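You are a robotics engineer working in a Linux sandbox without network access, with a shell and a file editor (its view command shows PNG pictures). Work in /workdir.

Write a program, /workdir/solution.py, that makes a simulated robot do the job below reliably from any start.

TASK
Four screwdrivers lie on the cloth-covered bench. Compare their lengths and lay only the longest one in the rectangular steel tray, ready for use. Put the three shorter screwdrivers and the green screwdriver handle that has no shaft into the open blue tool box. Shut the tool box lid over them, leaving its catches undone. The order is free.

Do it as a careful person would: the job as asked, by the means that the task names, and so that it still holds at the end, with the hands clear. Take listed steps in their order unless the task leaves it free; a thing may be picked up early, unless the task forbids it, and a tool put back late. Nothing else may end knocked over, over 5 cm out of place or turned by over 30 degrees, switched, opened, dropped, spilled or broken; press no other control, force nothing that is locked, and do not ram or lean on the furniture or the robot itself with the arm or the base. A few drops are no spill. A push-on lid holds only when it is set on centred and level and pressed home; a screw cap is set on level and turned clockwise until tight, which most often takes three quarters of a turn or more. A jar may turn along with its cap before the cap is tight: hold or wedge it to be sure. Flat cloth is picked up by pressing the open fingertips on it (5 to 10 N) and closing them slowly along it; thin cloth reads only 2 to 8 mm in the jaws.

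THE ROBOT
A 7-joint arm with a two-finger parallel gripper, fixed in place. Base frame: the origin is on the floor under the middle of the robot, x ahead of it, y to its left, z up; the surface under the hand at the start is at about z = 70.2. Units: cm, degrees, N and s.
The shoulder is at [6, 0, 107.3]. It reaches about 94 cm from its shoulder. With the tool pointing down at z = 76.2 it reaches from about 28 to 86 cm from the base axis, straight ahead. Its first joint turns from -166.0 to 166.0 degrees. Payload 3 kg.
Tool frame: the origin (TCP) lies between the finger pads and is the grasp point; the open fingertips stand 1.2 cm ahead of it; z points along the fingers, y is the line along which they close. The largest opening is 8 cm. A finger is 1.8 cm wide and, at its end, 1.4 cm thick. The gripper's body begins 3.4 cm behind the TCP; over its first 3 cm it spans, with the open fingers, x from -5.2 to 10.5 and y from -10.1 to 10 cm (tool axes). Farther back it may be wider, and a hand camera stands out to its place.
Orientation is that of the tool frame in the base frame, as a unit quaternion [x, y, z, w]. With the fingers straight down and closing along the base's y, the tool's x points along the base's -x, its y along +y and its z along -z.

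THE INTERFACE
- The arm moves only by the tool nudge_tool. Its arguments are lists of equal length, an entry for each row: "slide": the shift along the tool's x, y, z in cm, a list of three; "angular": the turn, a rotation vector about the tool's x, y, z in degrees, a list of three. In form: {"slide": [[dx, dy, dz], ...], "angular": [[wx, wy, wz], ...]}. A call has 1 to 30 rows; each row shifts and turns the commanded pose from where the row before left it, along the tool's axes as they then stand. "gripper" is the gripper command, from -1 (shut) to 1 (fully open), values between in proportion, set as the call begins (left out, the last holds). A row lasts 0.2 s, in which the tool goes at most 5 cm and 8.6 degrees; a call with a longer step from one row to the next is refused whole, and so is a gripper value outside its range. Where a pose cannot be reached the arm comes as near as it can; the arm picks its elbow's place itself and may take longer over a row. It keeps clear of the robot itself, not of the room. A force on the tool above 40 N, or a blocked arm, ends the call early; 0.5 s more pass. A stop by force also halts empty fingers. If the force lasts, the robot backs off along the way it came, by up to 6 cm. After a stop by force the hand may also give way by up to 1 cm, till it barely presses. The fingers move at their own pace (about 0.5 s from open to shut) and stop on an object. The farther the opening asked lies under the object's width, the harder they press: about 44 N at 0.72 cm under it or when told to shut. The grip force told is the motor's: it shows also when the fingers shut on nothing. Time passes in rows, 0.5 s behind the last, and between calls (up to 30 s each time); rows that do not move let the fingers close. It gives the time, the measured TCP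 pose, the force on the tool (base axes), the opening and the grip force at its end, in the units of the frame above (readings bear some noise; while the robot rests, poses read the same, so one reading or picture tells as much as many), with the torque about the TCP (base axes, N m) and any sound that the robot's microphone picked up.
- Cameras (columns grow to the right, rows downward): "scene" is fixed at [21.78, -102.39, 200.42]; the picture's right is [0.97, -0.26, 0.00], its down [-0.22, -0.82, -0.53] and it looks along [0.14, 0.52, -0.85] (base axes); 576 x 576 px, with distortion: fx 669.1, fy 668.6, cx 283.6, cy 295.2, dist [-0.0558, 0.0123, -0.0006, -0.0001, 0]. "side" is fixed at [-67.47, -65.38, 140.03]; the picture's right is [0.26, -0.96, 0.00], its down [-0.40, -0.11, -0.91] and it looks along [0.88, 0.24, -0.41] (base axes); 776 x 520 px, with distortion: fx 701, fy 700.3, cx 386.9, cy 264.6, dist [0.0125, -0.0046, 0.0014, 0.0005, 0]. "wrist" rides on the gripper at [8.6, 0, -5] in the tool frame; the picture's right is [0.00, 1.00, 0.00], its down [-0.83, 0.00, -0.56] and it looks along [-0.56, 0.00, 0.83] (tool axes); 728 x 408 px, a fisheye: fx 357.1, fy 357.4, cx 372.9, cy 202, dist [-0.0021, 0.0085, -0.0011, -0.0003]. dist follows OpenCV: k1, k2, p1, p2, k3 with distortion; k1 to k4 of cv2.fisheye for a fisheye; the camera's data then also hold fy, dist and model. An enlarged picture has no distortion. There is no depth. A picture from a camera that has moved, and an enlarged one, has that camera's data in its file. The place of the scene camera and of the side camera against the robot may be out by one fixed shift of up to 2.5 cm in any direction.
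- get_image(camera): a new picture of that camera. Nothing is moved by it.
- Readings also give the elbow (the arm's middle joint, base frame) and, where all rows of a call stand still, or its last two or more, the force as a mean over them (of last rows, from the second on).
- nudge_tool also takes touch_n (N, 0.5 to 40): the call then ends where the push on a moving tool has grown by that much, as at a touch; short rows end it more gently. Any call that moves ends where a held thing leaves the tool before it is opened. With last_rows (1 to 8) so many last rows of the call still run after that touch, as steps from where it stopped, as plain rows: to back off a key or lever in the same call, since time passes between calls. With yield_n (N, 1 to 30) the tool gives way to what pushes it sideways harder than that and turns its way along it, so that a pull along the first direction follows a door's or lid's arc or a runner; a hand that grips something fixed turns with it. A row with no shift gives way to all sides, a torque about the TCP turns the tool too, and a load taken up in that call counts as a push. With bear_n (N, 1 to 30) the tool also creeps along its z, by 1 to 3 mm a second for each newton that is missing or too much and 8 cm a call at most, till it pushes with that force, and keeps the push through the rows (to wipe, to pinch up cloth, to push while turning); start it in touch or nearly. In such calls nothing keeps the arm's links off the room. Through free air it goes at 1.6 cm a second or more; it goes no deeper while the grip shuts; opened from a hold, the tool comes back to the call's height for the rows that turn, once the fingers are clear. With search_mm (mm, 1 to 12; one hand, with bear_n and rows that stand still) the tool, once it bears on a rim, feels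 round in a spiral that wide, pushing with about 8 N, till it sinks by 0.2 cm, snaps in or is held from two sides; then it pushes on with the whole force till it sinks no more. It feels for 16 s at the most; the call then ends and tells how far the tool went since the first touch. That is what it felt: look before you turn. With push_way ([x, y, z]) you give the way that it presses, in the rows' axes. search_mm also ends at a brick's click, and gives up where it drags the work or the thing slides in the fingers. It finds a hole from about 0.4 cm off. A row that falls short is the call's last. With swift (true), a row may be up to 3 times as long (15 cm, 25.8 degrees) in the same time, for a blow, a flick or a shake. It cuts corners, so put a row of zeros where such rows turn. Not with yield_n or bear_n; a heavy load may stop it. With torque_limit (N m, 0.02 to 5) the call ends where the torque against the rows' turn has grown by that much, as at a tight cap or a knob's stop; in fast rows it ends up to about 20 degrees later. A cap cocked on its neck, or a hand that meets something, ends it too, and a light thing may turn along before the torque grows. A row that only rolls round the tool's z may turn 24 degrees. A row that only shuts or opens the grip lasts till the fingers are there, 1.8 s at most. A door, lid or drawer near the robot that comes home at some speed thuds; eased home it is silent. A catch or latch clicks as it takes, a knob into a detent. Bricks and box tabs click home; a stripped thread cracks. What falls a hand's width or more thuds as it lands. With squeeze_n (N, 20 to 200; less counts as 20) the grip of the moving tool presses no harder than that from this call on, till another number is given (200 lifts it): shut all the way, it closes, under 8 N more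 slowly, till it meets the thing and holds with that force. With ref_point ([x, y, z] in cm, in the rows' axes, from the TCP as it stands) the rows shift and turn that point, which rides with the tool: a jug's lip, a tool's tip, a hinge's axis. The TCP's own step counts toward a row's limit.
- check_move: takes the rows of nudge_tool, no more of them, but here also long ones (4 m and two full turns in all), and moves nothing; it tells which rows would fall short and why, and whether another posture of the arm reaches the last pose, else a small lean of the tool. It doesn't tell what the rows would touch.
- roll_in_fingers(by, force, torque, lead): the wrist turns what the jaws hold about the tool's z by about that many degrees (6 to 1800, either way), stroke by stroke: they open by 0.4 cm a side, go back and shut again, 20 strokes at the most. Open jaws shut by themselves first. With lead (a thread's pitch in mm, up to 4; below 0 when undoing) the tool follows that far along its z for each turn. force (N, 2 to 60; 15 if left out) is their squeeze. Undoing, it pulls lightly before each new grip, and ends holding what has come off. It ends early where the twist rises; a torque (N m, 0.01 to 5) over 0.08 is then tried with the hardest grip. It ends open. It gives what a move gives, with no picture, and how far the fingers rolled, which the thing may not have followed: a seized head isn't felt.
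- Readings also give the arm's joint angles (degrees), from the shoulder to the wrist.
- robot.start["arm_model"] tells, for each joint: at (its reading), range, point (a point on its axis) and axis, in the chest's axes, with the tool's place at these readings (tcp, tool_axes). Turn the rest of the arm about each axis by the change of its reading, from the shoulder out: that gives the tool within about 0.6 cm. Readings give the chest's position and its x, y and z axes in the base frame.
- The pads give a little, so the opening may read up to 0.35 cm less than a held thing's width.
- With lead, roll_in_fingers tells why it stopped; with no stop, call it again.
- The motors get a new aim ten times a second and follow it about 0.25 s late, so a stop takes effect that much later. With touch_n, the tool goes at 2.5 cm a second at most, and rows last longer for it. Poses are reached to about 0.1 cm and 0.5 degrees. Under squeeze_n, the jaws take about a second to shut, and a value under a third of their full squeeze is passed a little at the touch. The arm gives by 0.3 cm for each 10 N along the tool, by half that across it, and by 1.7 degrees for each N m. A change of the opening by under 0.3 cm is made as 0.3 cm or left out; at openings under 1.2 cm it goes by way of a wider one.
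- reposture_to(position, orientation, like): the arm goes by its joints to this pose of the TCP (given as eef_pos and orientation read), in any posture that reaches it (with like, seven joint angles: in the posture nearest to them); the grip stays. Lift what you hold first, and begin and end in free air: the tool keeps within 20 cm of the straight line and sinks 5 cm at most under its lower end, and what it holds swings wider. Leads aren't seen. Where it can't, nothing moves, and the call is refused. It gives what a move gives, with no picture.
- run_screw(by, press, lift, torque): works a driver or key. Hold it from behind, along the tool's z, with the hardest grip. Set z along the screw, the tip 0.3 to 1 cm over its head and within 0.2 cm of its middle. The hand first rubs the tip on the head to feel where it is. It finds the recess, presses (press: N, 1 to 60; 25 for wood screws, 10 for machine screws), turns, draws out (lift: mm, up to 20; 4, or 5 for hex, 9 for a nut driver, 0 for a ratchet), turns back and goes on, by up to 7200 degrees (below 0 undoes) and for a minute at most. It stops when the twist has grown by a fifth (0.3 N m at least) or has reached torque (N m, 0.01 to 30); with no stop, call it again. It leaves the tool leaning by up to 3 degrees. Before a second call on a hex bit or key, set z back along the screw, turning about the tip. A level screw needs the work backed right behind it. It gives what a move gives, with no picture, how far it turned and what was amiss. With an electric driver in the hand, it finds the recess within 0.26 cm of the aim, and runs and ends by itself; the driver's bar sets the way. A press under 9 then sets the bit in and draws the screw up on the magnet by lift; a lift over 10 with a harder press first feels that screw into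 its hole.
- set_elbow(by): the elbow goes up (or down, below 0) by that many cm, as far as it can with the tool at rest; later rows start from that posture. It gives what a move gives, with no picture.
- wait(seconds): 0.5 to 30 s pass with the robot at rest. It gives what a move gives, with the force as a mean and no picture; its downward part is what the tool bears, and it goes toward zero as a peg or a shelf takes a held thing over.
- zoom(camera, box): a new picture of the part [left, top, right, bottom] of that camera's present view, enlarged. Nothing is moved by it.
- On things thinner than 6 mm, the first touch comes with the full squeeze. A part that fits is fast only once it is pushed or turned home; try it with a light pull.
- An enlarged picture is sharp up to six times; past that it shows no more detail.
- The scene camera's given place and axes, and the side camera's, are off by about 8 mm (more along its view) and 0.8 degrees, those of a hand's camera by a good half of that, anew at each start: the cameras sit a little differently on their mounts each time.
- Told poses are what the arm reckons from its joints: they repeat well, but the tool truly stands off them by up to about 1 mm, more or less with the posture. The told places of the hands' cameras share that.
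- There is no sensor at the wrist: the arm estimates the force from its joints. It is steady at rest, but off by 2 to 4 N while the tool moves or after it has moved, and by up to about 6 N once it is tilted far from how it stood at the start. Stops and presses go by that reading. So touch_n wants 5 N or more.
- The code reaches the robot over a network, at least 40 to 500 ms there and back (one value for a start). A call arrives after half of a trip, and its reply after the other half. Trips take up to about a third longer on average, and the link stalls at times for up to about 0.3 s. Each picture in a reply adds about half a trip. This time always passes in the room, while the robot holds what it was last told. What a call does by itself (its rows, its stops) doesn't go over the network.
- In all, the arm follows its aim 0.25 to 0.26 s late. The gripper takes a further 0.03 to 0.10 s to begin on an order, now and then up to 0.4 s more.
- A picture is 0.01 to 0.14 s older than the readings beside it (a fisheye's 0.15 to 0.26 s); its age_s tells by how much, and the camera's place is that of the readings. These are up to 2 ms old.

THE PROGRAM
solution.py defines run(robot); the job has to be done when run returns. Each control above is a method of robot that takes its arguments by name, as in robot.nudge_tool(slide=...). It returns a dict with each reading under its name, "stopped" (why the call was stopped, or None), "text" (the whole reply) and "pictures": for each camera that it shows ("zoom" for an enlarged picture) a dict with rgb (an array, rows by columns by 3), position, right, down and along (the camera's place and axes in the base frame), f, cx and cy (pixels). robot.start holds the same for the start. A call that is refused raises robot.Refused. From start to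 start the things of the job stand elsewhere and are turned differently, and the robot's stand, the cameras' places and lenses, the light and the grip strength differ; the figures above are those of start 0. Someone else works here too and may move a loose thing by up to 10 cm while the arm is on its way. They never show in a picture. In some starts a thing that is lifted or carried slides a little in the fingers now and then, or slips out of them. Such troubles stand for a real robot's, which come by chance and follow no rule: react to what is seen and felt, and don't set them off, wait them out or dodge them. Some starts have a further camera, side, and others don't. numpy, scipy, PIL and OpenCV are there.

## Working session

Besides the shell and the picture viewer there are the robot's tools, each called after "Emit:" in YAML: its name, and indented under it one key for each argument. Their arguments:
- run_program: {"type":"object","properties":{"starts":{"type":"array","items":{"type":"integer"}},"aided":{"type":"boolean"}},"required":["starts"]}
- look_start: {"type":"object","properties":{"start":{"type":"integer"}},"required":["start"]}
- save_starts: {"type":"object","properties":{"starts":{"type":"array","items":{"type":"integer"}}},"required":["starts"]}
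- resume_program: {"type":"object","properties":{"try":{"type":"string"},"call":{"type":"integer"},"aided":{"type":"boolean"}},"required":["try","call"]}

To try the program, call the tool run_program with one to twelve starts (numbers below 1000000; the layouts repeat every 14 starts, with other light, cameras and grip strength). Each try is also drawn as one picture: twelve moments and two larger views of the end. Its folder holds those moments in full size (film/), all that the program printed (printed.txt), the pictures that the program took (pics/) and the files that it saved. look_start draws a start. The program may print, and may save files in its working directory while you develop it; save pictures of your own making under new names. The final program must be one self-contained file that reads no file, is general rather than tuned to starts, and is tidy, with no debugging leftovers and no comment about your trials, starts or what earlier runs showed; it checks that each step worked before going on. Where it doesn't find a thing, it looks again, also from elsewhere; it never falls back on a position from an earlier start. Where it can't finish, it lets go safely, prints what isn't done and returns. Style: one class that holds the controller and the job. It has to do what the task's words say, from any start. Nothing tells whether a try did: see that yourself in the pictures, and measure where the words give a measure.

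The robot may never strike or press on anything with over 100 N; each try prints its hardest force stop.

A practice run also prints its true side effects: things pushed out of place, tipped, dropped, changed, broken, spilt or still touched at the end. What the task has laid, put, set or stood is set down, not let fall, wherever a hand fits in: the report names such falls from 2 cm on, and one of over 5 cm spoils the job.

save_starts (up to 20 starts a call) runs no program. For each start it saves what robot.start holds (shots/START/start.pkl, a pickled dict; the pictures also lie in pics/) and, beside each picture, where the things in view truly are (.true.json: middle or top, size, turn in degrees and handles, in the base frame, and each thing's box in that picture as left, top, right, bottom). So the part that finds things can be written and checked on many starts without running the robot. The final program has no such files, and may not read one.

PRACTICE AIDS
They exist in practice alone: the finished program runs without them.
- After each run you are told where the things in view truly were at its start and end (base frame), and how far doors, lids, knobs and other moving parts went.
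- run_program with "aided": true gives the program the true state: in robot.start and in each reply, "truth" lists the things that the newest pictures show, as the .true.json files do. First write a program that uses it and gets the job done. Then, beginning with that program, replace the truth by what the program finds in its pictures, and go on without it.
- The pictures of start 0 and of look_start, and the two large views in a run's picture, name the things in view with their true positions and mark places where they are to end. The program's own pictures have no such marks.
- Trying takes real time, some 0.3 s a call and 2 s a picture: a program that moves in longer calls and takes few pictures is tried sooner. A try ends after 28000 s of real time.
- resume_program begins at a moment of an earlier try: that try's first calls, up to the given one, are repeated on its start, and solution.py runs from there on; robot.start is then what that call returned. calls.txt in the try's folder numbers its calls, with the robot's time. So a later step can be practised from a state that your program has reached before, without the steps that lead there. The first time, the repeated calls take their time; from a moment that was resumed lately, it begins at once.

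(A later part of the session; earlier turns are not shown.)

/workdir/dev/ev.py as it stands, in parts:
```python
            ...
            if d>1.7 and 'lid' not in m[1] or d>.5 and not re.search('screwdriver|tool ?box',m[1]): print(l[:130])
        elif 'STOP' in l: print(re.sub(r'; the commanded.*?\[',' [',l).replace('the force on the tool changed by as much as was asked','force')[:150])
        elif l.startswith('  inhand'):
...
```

```bash
cd /workdir; sed 's/; the commanded pose.*got//; s/the force on the tool changed by as much as was asked/force/' runs/022_start70/log.txt | grep -v -E "length|inhand|shut|glide|find .* 1 " | cut -c1-120
```

```text
  plan 56 brown [21.6, 25.4, 18.2, 12.0] pick [-0.2, -0.0, 0.8, 0.8, 22.8] [-25.0, 4.0, 0.0] 4.56 put [80.4, 8.3, 73.3] 
      T 81 thin screwdriver [48.4, -27.7, 70.9] -> [52.2, -27.5, 70.9] 92.0 0
jammed brown
  find 92 brown 3 0.72 [52.11, -30.61] 91.0 ([0.3, 0.2, 0.0], -1)
  plan 92 brown [88.7, 91.1, 86.7, 81.4] pick [2.8, 1.5, 0.9, 0.5, 8.3] [-87.0, 7.0, -3.0] -0.47 put [79.6, 8.0, 73.1] [
  SHOVE 92 brown 4.65 [-4.0, -0.07, 0.0] [-178.0, -13.0, -0.0]
      T 99 thin screwdriver [52.2, -27.5, 70.9] -> [51.5, -27.5, 70.9] 93.0 60
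  find 110 brown 3 0.83 [51.36, -30.78] 90.0 ([0.1, 0.3, 0.0], -3)
  plan 110 brown [127.3, 127.7, 125.2, 118.1] pick [-0.0, 34.0, 0.9, 0.9, 5.3] [-56.0, 11.0, 0.0] -0.57 put [79.9, 8.6, 
  SHOVE 110 brown 0.55 [-4.0, 0.0, 0.0] [-178.0, -4.0, -0.0]
      T 116 thin screwdriver [51.5, -27.5, 70.9] -> [50.8, -27.5, 70.9] 93.0 120
  find 127 brown 3 0.99 [50.69, -30.78] 92.0 ([0.1, 0.3, 0.0], -1)
  plan 127 brown [86.1, 87.6, 83.1, 78.0] pick [-13.1, 0.0, 0.2, 0.2, 15.8] [-88.0, 0.0, 13.0] -0.26 put [80.1, 8.2, 73.
  SHOVE 127 brown 0.0 [-4.0, -0.14, 0.0] [172.0, 0.0, 0.0]
      T 132 thin screwdriver [50.8, -27.5, 70.9] -> [47.1, -27.8, 70.9] 93.0 120
  find 142 brown 3 1.09 [47.02, -31.11] 92.0 ([0.1, 0.3, 0.0], -1)
  plan 142 brown [20.5, 21.5, 18.7, 11.8] pick [0.2, 0.1, 0.7, 0.8, -1.7] [-88.0, 7.0, -0.0] 1.68 put [80.2, 8.4, 72.9] 
      T 157 thin screwdriver [83.7, 7.7, 72.0] -> [83.6, 7.6, 71.3] -15.0 120
  plan 161 red [18.5, 11.0, 14.0, 16.0] pick [0.0, -1.1, 0.8, 0.8, 0.0] [-138.0, 25.0, -0.0] 4.05 put [85.3, 1.9, 72.5] 
      T 186 short screwdriver [48.4, -32.8, 71.1] -> [52.0, -32.6, 71.1] -88.0 0
jammed red
  find 196 red 3 1.15 [51.78, -30.28] -87.0 ([0.0, -0.1, 0.0], 1)
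  plan 196 red [93.6, 87.4, 91.1, 92.3] pick [-1.1, -2.0, 0.4, 0.9, -6.8] [90.0, 25.0, 1.0] -0.58 put [85.3, 1.8, 72.7] 
  SHOVE 196 red 2.25 [-3.99, -0.21, -0.0] [-178.0, -7.0, 0.0]
      T 202 short screwdriver [52.0, -32.6, 71.1] -> [51.1, -32.8, 71.1] -89.0 60
  find 213 red 3 1.18 [50.86, -30.36] -88.0 ([-0.1, -0.2, 0.0], 1)
  plan 213 red [103.4, 96.8, 102.6, 101.2] pick [5.4, -35.0, 0.9, 0.8, -8.3] [58.0, 12.0, -5.0] -0.4 put [85.5, -0.4, 74
  SHOVE 213 red 0.0 [-4.0, -0.14, -0.0] [-178.0, 0.0, -0.0]
      T 218 short screwdriver [51.1, -32.8, 71.1] -> [47.4, -32.9, 71.1] -88.0 60
  find 228 red 3 1.13 [47.11, -30.52] -88.0 ([-0.0, -0.2, 0.0], 0)
  plan 228 red [16.0, 11.5, 15.3, 13.0] pick [0.2, -0.0, 0.8, 0.8, 4.2] [92.0, 25.0, -0.0] 1.37 put [85.6, 1.2, 72.6] [-
      T 245 short screwdriver [83.4, 1.9, 71.9] -> [83.2, 1.9, 71.5] 157.0 60
  plan 249 blue [10.0, 4.2, 11.6, 3.1] pick [0.0, -0.1, 0.8, 0.8, -3.3] [-69.0, 11.0, -0.0] 7.54 put [80.1, -5.8, 72.7] 
      T 276 stubby screwdriver [47.5, -29.2, 71.8] -> [49.4, -28.7, 71.8] 102.0 22
   STOP 276 nudge_tool stopped in row 10: force [46.18, -30.97, 71.79] [0.6, -1.7, 0.7] 0.0
jammed blue
  find 286 blue 3 1.04 [49.7, -30.82] 104.0 ([-0.0, 0.1, 0.1], 2)
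  plan 286 blue [41.8, 37.9, 44.3, 34.0] pick [-16.9, -26.3, 0.6, 0.9, -8.5] [-103.0, 1.0, 17.0] -0.03 put [81.2, -4.7, 
  SHOVE 286 blue 0.0 [-3.88, -0.97, 0.0] [-158.0, -0.0, -0.0]
      T 291 stubby screwdriver [49.4, -28.7, 71.8] -> [47.4, -29.2, 72.0] 104.0 43
  find 301 blue 3 1.1 [47.95, -31.15] 100.0 ([-0.0, -0.0, -0.0], -4)
  plan 301 blue [6.0, 5.7, 9.9, 4.4] pick [-1.9, -0.1, 0.8, 0.6, 5.5] [-80.0, 9.0, 2.0] 0.48 put [80.1, -5.5, 73.0] [-16
   STOP 310 nudge_tool stopped in row 5: the held thing left the tool; the commanded pose is now the measured one [47.78
The blue tool: it slipped out of the fingers.
  find 321 blue 3 1.11 [48.28, -32.62] 98.0 ([-0.1, 0.0, -0.0], -5)
  plan 321 blue [7.2, 6.7, 10.6, 5.7] pick [-4.1, 0.0, 0.8, 0.6, -1.2] [-83.0, 11.0, 4.0] 0.33 put [80.1, -5.4, 73.0] [-
      T 339 stubby screwdriver [82.4, -4.5, 72.6] -> [82.3, -4.5, 72.3] 19.0 42
```

```bash
cd /workdir; wc -l dev/parts/*.py; cat dev/build.sh dev/mk.sh; cat dev/parts/1_head.py dev/parts/2_init.py dev/parts/3_see.py
```

```text
  115 dev/parts/1_head.py
   30 dev/parts/2_init.py
  185 dev/parts/3_see.py
  163 dev/parts/4_find.py
  385 dev/parts/5_plan.py
   76 dev/parts/6_move.py
  263 dev/parts/7_job.py
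 1217 total
cd /workdir && cat dev/parts/*.py > dev/job.py
cd /workdir && sh dev/build.sh && cat dev/job.py dev/trace.py > solution.py && python3 -c "import ast;ast.parse(open('solution.py').read())"
"""Lay the longest screwdriver in the steel tray, put the rest in the tool box and shut its lid.

The hand camera surveys the bench. Its pictures give the tools, the tray, the box and a depth map
of all else that stands about. Each grip, set-down and way between them is planned against that
map, and looked at before and after. Units are cm and degrees, in the robot's base frame.
"""
from types import SimpleNamespace

import cv2
import numpy as np
from scipy import ndimage
from scipy.optimize import least_squares
from scipy.spatial.transform import Rotation

X, Y, Z = np.eye(3)
BENCH = 70.2
CAMERA = np.array([8.6, 0, -5])
CAMERA_PITCH = 34

# A colour is a range of log(red/green), of log(blue/green) and of log(red/the cloth's red).
COLOURS = {
    'red': ((.42, 9), (-9, .15), (.3, 9)),
    'yellow': ((-.22, .3), (-9, -.65), (.3, 9)),
    'brown': ((.05, .38), (-.36, 0), (.15, 1.5)),
    'green': ((-9, -.15), (-9, -.25), (-9, .6)),
    'blue': ((-9, 0), (.22, 9), (-9, 9)),
}
# Handles by colour, measured from the butt: length, radius, height of the axis when lying, the
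# stretches that show the colour, the stretch to grip, and the least score that counts as found.
HANDLES = {
    'yellow': dict(handle=11, radius=1.45, rise=1.25, bands=[(0, 11)], grip=(4, 5.8), sure=.55),
    'brown': dict(handle=7.2, radius=.8, rise=.7, bands=[(0, 7.2)], grip=(2.2, 3.6), sure=.7),
    'red': dict(handle=6.7, radius=1.05, rise=.9, bands=[(0, 6.7)], grip=(2, 3), sure=.64),
    'green': dict(handle=9.2, radius=1.25, rise=1.05, bands=[(0, 9.2)], grip=(4, 5.2), sure=.38),
    'blue': dict(handle=5.3, radius=1.8, rise=1.65, bands=[(0, 1.3), (4.1, 5.3)], grip=(1.5, 2), sure=.45),
}
# In the box's shade a picture is brightened, and less counts as found. So it does where expected.
BOX_SHADE = 1.5
SURE_IN_BOX = .46
SURE_IF_EXPECTED = .3
# Half sizes of the floor and of the rim, the corners' radius, and the heights of floor and rim.
TRAY = dict(inner=np.array([12.6, 7.1]), outer=np.array([13.7, 8.1]), corner=2.3, floor=.4, rim=2.8)
BOX = dict(inner=np.array([17.3, 8.2]), outer=np.array([17.9, 8.85]), corner=1, floor=.4, rim=9.4)
HINGE = np.array([0, 9.1, 9.4])
# The lid's frame has x along the hinge, y toward the hinge and z out of the lid's top.
LID_LAYERS = ((.05, 0), (3.3, .55), (5.2, 1.05))
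LID_HALF = np.array([17.9, 8.9])
KEEPER = np.array([10, -18.85, .55])
KEEPER_WIDTH = 3.6

# Balls (x, y, z, radius) that cover the hand in the tool frame, and one finger from its pad on.
HAND = np.array([(0, y, z, 2.2) for y in np.linspace(-8, 8, 7) for z in (-5.5, -9.2)] + [
    (0, -9.1, -4.4, 1.2), (0, 9.1, -4.4, 1.2), (-3.9, 0, -6, 1.7), (-3.9, 0, -7.6, 1.7),
    (9.4, 0, -7, 2.1), (6.5, 0, -8.5, 1.1), (4, 0, -9.7, 1.2), (0, 6.5, -13.7, 2.6),
    (0, 0, -14, 4.6), (0, 0, -19, 4.6), (0, 0, -24.5, 4.6)])
FINGER = np.array([(-.35, .7, .55, .7), (.35, .7, .55, .7), (0, .95, -.9, 1), (0, 1.45, -2.5, 1.3)])
# Balls (back from the wrist, along the sixth joint's axis, radius) that cover the forearm.
FOREARM = np.array([(32, 0, 5.8), (27, 0, 5.8), (22.5, .5, 5.5), (19, 3.5, 4.2), (16, .5, 4.5),
                    (15, 6.5, 3), (11, 1, 4.2), (11.5, 8, 2.9), (8, 9, 2.9), (6, 1, 4.4),
                    (4.5, 9.5, 3.2), (0, 9, 4.7), (0, 4, 4.7), (0, -1.5, 4.7)])
MAP_CORNER = np.array([0, -110, 70.])
MAP_SHAPE = (112, 190, 70)
SWEEPS = (range(-72, 27, 14), range(-86, 83, 14))
SLOTS = (6.6, 2.2, -2.2, -6.6)
COST_LIMIT = 120


def unit(vector):
    return vector / np.linalg.norm(vector, axis=-1, keepdims=True)


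def step(value, width):
    """Rises from 0 to 1 over that width as the value passes zero."""
    return np.clip(value / width + .5, 0, 1)


def over(value, limit=0):
    return np.maximum(value - limit, 0)


def turn(axis, degrees):
    """Rotation matrices about one axis, for any array of angles."""
    cross = np.array([[0, -axis[2], axis[1]], [axis[2], 0, -axis[0]], [-axis[1], axis[0], 0]])
    angle = np.radians(degrees)[..., None, None]
    return np.eye(3) + np.sin(angle) * cross + (1 - np.cos(angle)) * (cross @ cross)


def apply(matrix, vector):
    return (matrix @ vector[..., None])[..., 0]


def aim(yaw, pitch):
    """Tool axes with the camera toward yaw and the fingers swung by pitch from down toward it."""
    return turn(Z, yaw) @ turn(-Y, pitch) * [1, -1, -1]


def block_gap(points, half, rounding=0):
    """Signed distance from points to a rounded block or rectangle about the origin."""
    out = np.abs(points) - (np.asarray(half) - rounding)
    return np.sqrt((over(out) ** 2).sum(-1)) + np.minimum(out.max(-1), 0) - rounding


def balls_in(origin, axes, balls):
    """Balls given in a frame, taken into the frame that holds it."""
    centres = balls[..., :3] @ axes.swapaxes(-1, -2) + origin[..., None, :]
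    return np.concatenate([centres, np.broadcast_to(balls[..., 3:], (*centres.shape[:-1], 1))], -1)


def contrast(gap, depth, margin):
    """Kernel that weighs a band inside an outline against a band outside it."""
    inside = step(-gap, .25) * step(gap + depth, .25)
    outside = step(gap, .25) * step(margin - gap, .25)
    return inside / inside.sum() - outside / outside.sum()


class Job:
    """The controller of the arm, and the job that it does."""

    def __init__(self, robot):
        self.robot = robot
        self.state = robot.start
        self.random = np.random.default_rng(0)
        model = robot.start['arm_model']
        chest, chest_axes = np.array(robot.start['chest position']), np.array(robot.start['chest axes'])
        self.rest = np.array(model['at'])
        self.low, self.high = np.array(model['range']).T
        self.joint_points = np.array(model['point']) @ chest_axes + chest
        self.joint_axes = unit(np.array(model['axis']) @ chest_axes)
        self.rest_tcp = np.array(model['tcp']) @ chest_axes + chest
        self.rest_axes = Rotation.from_matrix((np.array(model['tool_axes']) @ chest_axes).T).as_matrix()
        self.shoulder = self.joint_points[1]
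        self.lens = robot.start['pictures']['wrist']
        self.mount = np.zeros(6)
        self.cloth = np.full(3, 45.)
        self.bench = BENCH
        self.surface = self.seen_through = np.zeros(MAP_SHAPE, bool)
        self.clutter = self.field = np.full(MAP_SHAPE, 20, np.float32)
        self.tools = [SimpleNamespace(colour=colour, shaft=colour != 'green', butt=None, yaw=0.,
                                      length=look['handle'], home=None, slot=0, seen=False, laid=False, **look)
                      for colour, look in HANDLES.items()]
        self.tray = SimpleNamespace(name='tray', place=None, yaw=0., **TRAY)
        self.box = SimpleNamespace(name='tool box', place=None, yaw=0., lid=90., **BOX)
        self.held = None
        self.blocked = []

    # ---- Pictures ----

    def photo(self):
        """A picture from the hand camera at rest, with the fingers' place in it."""
        self.state = self.robot.wait(seconds=.5)
        picture = self.robot.get_image(camera='wrist')['pictures']['wrist']
        axes = np.array([picture['right'], picture['down'], picture['along']]).T
        fingers = balls_in(self.tcp, self.axes, self.gripping(self.state['gripper_width'], self.held))
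        return SimpleNamespace(rgb=picture['rgb'], place=np.array(picture['position']),
                               axes=Rotation.from_matrix(axes).as_matrix(), fingers=fingers)

    def camera(self, view):
        """The camera's true place and axes, with the error of its mount taken out."""
        error = Rotation.from_rotvec(self.mount[3:], degrees=True).as_matrix()
        return view.place + view.axes @ self.mount[:3], view.axes @ error

    def sample(self, view, points):
        """The colours that a view shows at a grid of points, with the cloth made grey, and which
        of the points it shows: those in the fisheye's circle that the hand leaves free."""
        place, axes = self.camera(view)
        lens, k = self.lens, self.lens['dist']
        rays = unit(((points - place) @ axes).astype(np.float32))
        off_axis = np.hypot(rays[..., :1], rays[..., 1:2]) + 1e-9
        angle = np.arctan2(off_axis, rays[..., 2:])
        bent = angle * np.polyval([k[3], k[2], k[1], k[0], 1], angle ** 2)
        where = rays[..., :2] * bent / off_axis * [lens['f'], lens['fy']] + [lens['cx'], lens['cy']]
        rgb = cv2.remap(view.rgb, where.astype(np.float32), None, cv2.INTER_LINEAR)
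        seen = ((where > 1) & (where < np.array(view.rgb.shape[1::-1]) - 2)).all(-1)
        seen &= (rays[..., 2] > .48) & (rays[..., 1] < .65 * rays[..., 2])
        for ball, radius in zip((view.fingers[:, :3] - place) @ axes, view.fingers[:, 3]):
            seen &= rays @ ball < np.sqrt(ball @ ball - (radius + .35) ** 2)
        return rgb * (45 / self.cloth).astype(np.float32), seen

    def blend(self, views, points):
        """The mean of views on a level grid, the steepest counting most. What lies at the
        grid's height stays sharp and all else blurs."""
        total, weight = 0, 0
        for view in views:
            rgb, seen = self.sample(view, points)
            share = (seen * unit(view.place - points)[..., 2] ** 4)[..., None]
            total, weight = total + share * rgb, weight + share
        seen = weight > 0
        return np.where(seen, total / (weight + 1e-9), 45).astype(np.float32), seen[..., 0]

    @staticmethod
    def grid(centre, reach, spacing):
        count = np.ceil(np.broadcast_to(reach, 2) / spacing).astype(int)
        x, y = np.mgrid[-count[0]:count[0] + 1, -count[1]:count[1] + 1] * spacing
        return np.stack([x, y, 0 * x], -1) + centre

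    @staticmethod
    def evenly_lit(rgb, spacing):
        """A picture with the sheen on the ground dimmed and the shade brightened."""
        ground = cv2.medianBlur(np.clip(rgb[..., 0], 1, 255).astype(np.uint8), int(8 / spacing) | 1)
        return rgb * np.clip(48 / ground, .6, 1.4)[..., None]

    @staticmethod
    def shows(rgb, colour):
        """How well each pixel has that colour, from 0 to 1."""
        red, green, blue = np.moveaxis(np.log(rgb + 10), -1, 0)
        fit = 1
        for value, (low, high), width in zip((red - green, blue - green, red - np.log(55)),
                                             COLOURS[colour], (.1, .12, .25)):
            fit = fit * step(np.minimum(value - low, high - value), width)
        return fit.astype(np.float32)

    @staticmethod
    def thin_steel(rgb, spacing, dark=False):
        """How much each pixel belongs to a thin bright (or dark) line, from 0 to 1."""
        disc = cv2.getStructuringElement(cv2.MORPH_ELLIPSE, (int(1 / spacing) | 1,) * 2)
        lines = cv2.morphologyEx(np.log(rgb[..., 0] + 10), cv2.MORPH_BLACKHAT if dark else cv2.MORPH_TOPHAT, disc)
        return step(lines - .3, .3)

    # ---- Calibration and the depth map ----

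    def calibrate(self, views):
        """Find the error of the camera's mount and the bench's height by making the cloth's
        pattern agree between views, and take the cloth's colour as grey."""
        spacing, half = .2, 12
        for slack in (14, 4):
            points = self.grid(np.array([45, -30, self.bench]), (35, 60), spacing)
            flats, cloth = [], []
            for view in views:
                rgb, seen = self.sample(view, points)
                seen &= unit(view.place - points)[..., 2] > .64
                cloth.append(rgb[seen][::20] * self.cloth / 45)
                room = ndimage.minimum_filter(seen, 2 * (slack + half) + 1, mode='constant')
                flats.append((cv2.GaussianBlur(rgb[..., 1], (0, 0), 1), room.astype(np.uint8)))
            matches = []
            for i, (flat, room) in enumerate(flats):
                corners = cv2.goodFeaturesToTrack(flat, 120, .02, 12, mask=room, blockSize=7)
                for column, row in [] if corners is None else corners[:, 0].astype(int):
                    patch = flat[row - half:row + half + 1, column - half:column + half + 1]
                    for j in [j for j in range(i + 1, len(views)) if flats[j][1][row, column]]:
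                        reach = half + slack
                        shift = self.patch_shift(patch, flats[j][0][row - reach:row + reach + 1,
                                                                    column - reach:column + reach + 1])
                        if shift is not None:
                            spot = points[row, column]
                            matches.append((i, j, *spot, *spot + np.append(shift, 0) * spacing))
            if len(matches) >= 40:
                self.fit_mount(views, np.array(matches))
        cloth = np.concatenate(cloth)
        cloth = cloth[cloth[:, 0] < np.percentile(cloth[:, 0], 60)]
        tint = np.ptp(np.log(cloth + 10), axis=1)
        self.cloth = np.median(cloth[tint < np.percentile(tint, 60)], axis=0)

    @staticmethod
    def patch_shift(patch, around):
        fit = cv2.matchTemplate(around, patch, cv2.TM_CCOEFF_NORMED)
        peak = np.array(np.unravel_index(fit.argmax(), fit.shape))
        if fit.max() < .93 or peak.min() == 0 or peak.max() == len(fit) - 1:
            return None
        before, after = (fit[tuple((peak + sign * np.eye(2, dtype=int)).T)] for sign in (-1, 1))
        return peak - len(fit) // 2 + .5 * (before - after) / (before + after - 2 * fit.max() - 1e-9)

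    def fit_mount(self, views, matches):
        pairs, spots = matches[:, :2].astype(int), matches[:, 2:].reshape(-1, 2, 3)

        def cameras():
            return (np.array(part)[pairs] for part in zip(*map(self.camera, views)))

        place, axes = cameras()
        rays = apply(axes.swapaxes(-1, -2), spots - place)

        def misfit(errors):
            self.mount = errors[:6]
            place, axes = cameras()
            way = apply(axes, rays)
            hits = place + way * (BENCH + errors[6] - place[..., 2:]) / way[..., 2:]
            return np.append((hits[:, 0] - hits[:, 1])[:, :2], errors * [.1, .1, .1, .1, .1, .1, .5])

        errors = np.append(self.mount, self.bench - BENCH)
        for loss in ('soft_l1', 'cauchy'):
            errors = least_squares(misfit, errors, loss=loss, f_scale=.1).x
        self.mount = errors[:6]
        self.bench = BENCH + (errors[6] if abs(errors[6]) > .5 else 0)

    def depth(self, first, second):
        """Depths from two neighbouring views (0 where unknown), and the camera they belong to."""
        (place, axes), (other, other_axes) = self.camera(first), self.camera(second)
        across = unit(other - place)
        down = unit(np.cross(axes[:, 2] + other_axes[:, 2], across))
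        axes = np.array([across, down, np.cross(across, down)]).T
        focal, width, height = 260, 600, 364
        scale = focal * np.linalg.norm(other - place)
        extra = int(np.ceil(scale / 17 / 16)) * 16
        rows, columns = np.mgrid[:height, :extra + width]
        rays = np.stack([columns - extra - width / 2, rows - height / 2, focal + 0 * rows], -1) / focal
        pictures, masks = [], []
        for view, origin in ((first, place), (second, other)):
            rgb, seen = self.sample(view, origin + rays @ axes.T)
            rgb = np.where(seen[..., None], rgb, self.random.uniform(20, 90, rgb.shape))
            pictures.append(np.clip(20 * np.sqrt(cv2.GaussianBlur(rgb, (0, 0), .7)), 0, 255).astype(np.uint8))
            masks.append(ndimage.minimum_filter(seen, 9))
        matcher = cv2.StereoSGBM_create(0, extra, 5, P1=600, P2=4000, disp12MaxDiff=1, preFilterCap=31,
                                        uniquenessRatio=12, speckleWindowSize=120, speckleRange=1,
                                        mode=cv2.STEREO_SGBM_MODE_HH)
        shift = matcher.compute(*pictures) / 16
        sound = (shift > 4) & masks[0] & masks[1][rows, over(columns - over(shift)).astype(int)]
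        depths = np.where(sound, scale / np.maximum(shift, 1), 0)[:, extra:]
        return SimpleNamespace(depths=depths, rays=rays[:, extra:], place=place, axes=axes, focal=focal)

    def map_room(self, pairs):
        """Note the cells of the map in which a surface was seen, and those that were seen through."""
        cells = np.moveaxis(np.indices(MAP_SHAPE), 0, -1) + MAP_CORNER
        hits, misses = np.zeros((2, *MAP_SHAPE), np.int8)
        for pair in pairs:
            eye = self.depth(*pair)
            points = (eye.rays * eye.depths[..., None])[eye.depths > 0] @ eye.axes.T + eye.place
            index = np.rint(points - MAP_CORNER).astype(int)
            count = np.zeros(MAP_SHAPE, np.float32)
            np.add.at(count, tuple(index[((index >= 0) & (index < MAP_SHAPE)).all(1)].T), 1)
            hits += (count > 0) & (27 * ndimage.uniform_filter(count, 3) > 20)
            local = ((cells - eye.place) @ eye.axes).reshape(MAP_SHAPE[0], -1, 3).astype(np.float32)
            where = eye.focal * local[..., :2] / np.maximum(local[..., 2:], 1)
            where += np.array(eye.depths.shape[::-1], np.float32) / 2
            nearest = ndimage.minimum_filter(eye.depths, 3).astype(np.float32)
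            beyond = cv2.remap(nearest, where, None, cv2.INTER_NEAREST) - local[..., 2]
            misses += ((beyond > 2) & (local[..., 2] > 1)).reshape(MAP_SHAPE)
        surface = (hits > 0) & (ndimage.maximum_filter(hits, 3) > misses) & (cells[..., 2] > self.bench + 2.3)
        labels, _ = ndimage.label(surface, np.ones((3, 3, 3)))
        surface &= (np.bincount(labels.ravel(), hits.ravel() - 1) >= 25)[labels]
        self.surface, self.seen_through = surface, misses > 0
```

```bash
cd /workdir; cat dev/parts/4_find.py
```

```text
    # ---- Finding things ----

    def match(self, views, centre, reach, size, evidence, kernels, yaws):
        """The best (score, place, yaw) of a pattern on a level plane: coarsely, then finely.
        evidence turns a picture into maps, and kernels gives the pattern's weights for each."""
        for spacing in (.25, .08):
            local = self.grid(0, size, spacing)
            points = self.grid(centre, np.add(reach, size), spacing)
            rgb, seen = self.blend(views, points)
            maps = [np.where(seen, layer, np.float32(.3)) for layer in evidence(rgb, points, spacing)]
            best = (-np.inf,)
            for yaw in yaws:
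                weights = kernels((local @ turn(Z, yaw))[..., :2])
                score = sum(cv2.matchTemplate(layer, kernel.astype(np.float32), cv2.TM_CCORR)
                            for layer, kernel in zip(maps, weights))
                if score.max() > best[0]:
                    peak = np.array(np.unravel_index(score.argmax(), score.shape)) + len(local) // 2
                    best = score.max(), points[tuple(peak)], yaw
            centre, reach, yaws = best[1], .8, best[2] + np.arange(-5., 5.1)
        return best

    def match_tool(self, tool, views, centre, reach, swing):
        """The best match of a tool's handle about a point, turned by up to swing from how it lay."""
        middle = tool.handle / 2

        def evidence(rgb, points, spacing):
            lit = self.evenly_lit(rgb, spacing) * np.where(self.margin(self.box, points) > 0, BOX_SHADE, 1)[..., None]
            mirrored = (self.margin(self.tray, points) > 1) * self.thin_steel(rgb, spacing, dark=True)
            steel = np.maximum(self.thin_steel(rgb, spacing), mirrored)
            return [self.shows(lit, tool.colour), steel][:1 + tool.shaft]

        def kernels(local):
            bands = np.min([block_gap(local - [(a + b) / 2 - middle, 0], [(b - a) / 2, .9 * tool.radius], .5)
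                            for a, b in tool.bands], axis=0)
            beyond = step(-block_gap(np.abs(local) - [middle + 1.9, 0], [1.3, .9 * tool.radius]), .25)
            shaft, behind = (contrast(block_gap(local - [side * (middle + 1.9), 0], [1.4, .2]), 1, .8)
                             for side in (1, -1))
            return contrast(bands, 9, .9) - .6 * beyond / beyond.sum(), .4 * shaft - .15 * behind

        height = self.support(centre) + tool.rise
        return self.match(views, np.append(centre[:2], height), reach, middle + 4.5,
                          evidence, kernels, tool.yaw + np.arange(-swing, swing, 6))

    def find_tool(self, tool, views, centre, reach, expected=False):
        """Look for a tool about a point, and take its place if it's there. Returns the likeliest
        spot either way."""
        score, place, yaw = self.match_tool(tool, views, centre, reach, 180)
        sure = SURE_IN_BOX if self.holder_at(place) is self.box else tool.sure
        if expected:
            near = self.match_tool(tool, views, centre, 4, 36)
            if score < max(sure, near[0] + .15):
                (score, place, yaw), sure = near, SURE_IF_EXPECTED
        self.dbg = score, place, yaw
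        tool.seen = score >= sure
        if tool.seen:
            tool.yaw = yaw if tool.shaft else tool.yaw + (yaw - tool.yaw + 90) % 180 - 90
            tool.butt = place - tool.handle / 2 * turn(Z, tool.yaw)[:, 0]
            tool.butt[2] = self.support(place) + tool.rise
        return place

    def measure(self, tool, views):
        """The length from the butt to where the line of bright steel ends."""
        spacing = .1
        local = self.grid(np.array([tool.handle + 10, 0, 0]), (10, 2), spacing)
        steel = self.thin_steel(self.blend(views, local @ turn(Z, tool.yaw).T + tool.butt)[0], spacing)
        along = np.arange(len(steel))
        lines = [ndimage.map_coordinates(steel, [along, steel.shape[1] // 2 + offset + slope * along], order=1)
                 for offset in (-1, 0, 1) for slope in np.linspace(-.03, .03, 13)]
        return tool.handle + spacing * np.cumsum(np.array(lines) - .45, axis=1).max(0).argmax()

    def match_tray(self, views, centre, reach):
        """The best match of the tray's bright rim about a point."""
        tray = self.tray
        return self.match(views, np.append(centre[:2], self.bench + tray.rim), reach, 17,
                          lambda rgb, *_: [step(np.log((rgb[..., 0] + 10) / 55) - .5, .6)],
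                          lambda local: [contrast(block_gap(local, tray.outer, tray.corner), .7, .9)],
                          range(0, 180, 4))

    def find_tray(self, views, centre, reach, sure=.45):
        """Look for the tray about a point, and take its place if it's there."""
        score, place, yaw = self.match_tray(views, centre, reach)
        self.dbg = score, place, yaw
        if score >= sure:
            self.tray.place, self.tray.yaw = place - self.tray.rim * Z, yaw
        return score >= sure

    def lid_frame(self, place, yaw, angle):
        return place + turn(Z, yaw) @ HINGE, turn(Z, yaw) @ turn(-X, angle)

    def blue_outline(self, view, centre):
        """The edge of the largest blue patch, on a plane through the centre that faces the camera."""
        place = self.camera(view)[0]
        ahead = unit(centre - place)
        right = unit(np.cross(ahead, Z))
        axes = np.array([right, np.cross(ahead, right), ahead]).T
        local = self.grid(np.linalg.norm(centre - place) * Z, 30, .15)
        rgb, seen = self.sample(view, local @ axes.T + place)
        blue = seen & (self.shows(cv2.GaussianBlur(rgb, (0, 0), .8), 'blue') > .5)
        patches = cv2.findContours(blue.astype(np.uint8), cv2.RETR_EXTERNAL, cv2.CHAIN_APPROX_NONE)[0]
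        edge = max(patches, key=cv2.contourArea, default=None)
        if edge is None or cv2.contourArea(edge) < 5000:
            return None
        columns, rows = edge[::5, 0].T
        points = local[rows, columns][ndimage.minimum_filter(seen, 7, mode='constant')[rows, columns]]
        return (place, axes, points) if len(points) > 40 else None

    def fit_box(self, views, centre, guesses):
        """Fit the box's (x, y, yaw, lid angle) to the blue lid's outline. None if it doesn't fit."""
        outlines = [outline for view in views if (outline := self.blue_outline(view, centre))]
        corners = np.array([(*(side * (LID_HALF - inset - cut) - [0, 9]), height)
                            for height, inset in LID_LAYERS for cut in ([0, .6], [.6, 0])
                            for side in np.array([[1, 1], [1, -1], [-1, 1], [-1, -1]])])

        def misfit(pose):
            hinge, lid_axes = self.lid_frame(np.append(pose[:2], self.bench), *pose[2:])
            gaps = []
            for place, axes, points in outlines:
                shadow = (corners @ lid_axes.T + hinge - place) @ axes
                shadow = shadow[:, :2] * points[0, 2] / np.maximum(shadow[:, 2:], 1)
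                hull = shadow[cv2.convexHull(shadow.astype(np.float32), returnPoints=False)[:, 0]]
                normals = unit(np.roll(hull, -1, 0) - hull)[:, ::-1] * [1, -1]
                gaps.append((points[:, :2] @ normals.T - (hull * normals).sum(1)).max(1))
            return np.concatenate(gaps)

        if not outlines:
            return None
        fits = [least_squares(misfit, guess, loss='soft_l1', f_scale=.5, max_nfev=30) for guess in guesses]
        fits = [least_squares(misfit, fit.x, loss='cauchy', f_scale=.2, max_nfev=30) for fit in fits]
        fits = [fit for fit in fits if -10 < fit.x[3] < 115]
        self.dbg = sorted([(round(f.cost, 1), f.x.round(1).tolist(), round(np.median(np.abs(f.fun)), 2)) for f in fits]), len(outlines)
        best = min(fits, key=lambda fit: fit.cost * (1.5 - self.rim_support(fit.x)), default=None)
        return best.x if best and np.median(np.abs(best.fun)) < .4 else None

    def rim_support(self, pose):
        """How much of the box's front rim at this pose the depth map bears out, from 0 to 1."""
        rim = np.linspace([-17, -8.8, BOX['rim'] - 1], [17, -8.8, BOX['rim'] - 1], 30)
        cells = rim @ turn(Z, pose[2]).T + [*pose[:2], self.bench] - MAP_CORNER
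        return np.mean(ndimage.map_coordinates(self.surface.astype(np.float32), cells.T, order=1) > 0)

    def find_box(self, views, centre, reach):
        """Look for the open box about a point, and take its place if it's there."""
        points = self.grid(np.append(centre[:2], self.bench + 18), reach, 1)
        blue = ndimage.gaussian_filter(self.shows(self.blend(views, points)[0], 'blue'), 8, mode='constant')
        centre = points[np.unravel_index(blue.argmax(), blue.shape)]
        pose = self.fit_box(views, centre, [(*(centre - 12 * turn(Z, yaw)[:, 1])[:2], yaw, 98)
                                            for yaw in range(0, 360, 30)])
        if pose is not None:
            self.box.place, self.box.yaw, self.box.lid = np.append(pose[:2], self.bench), *pose[2:]
        return pose is not None

    def holder_at(self, point):
        return next((holder for holder in (self.tray, self.box) if self.margin(holder, point) > 0), None)

    def support(self, point):
        """The height of what a tool at this point lies on."""
        holder = self.holder_at(point)
        return self.bench + (holder.floor if holder else 0)

    @staticmethod
    def margin(holder, points):
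        """How far inside the rim of the tray or the box points lie."""
        return -block_gap(((points - holder.place) @ turn(Z, holder.yaw))[..., :2], holder.outer)
```

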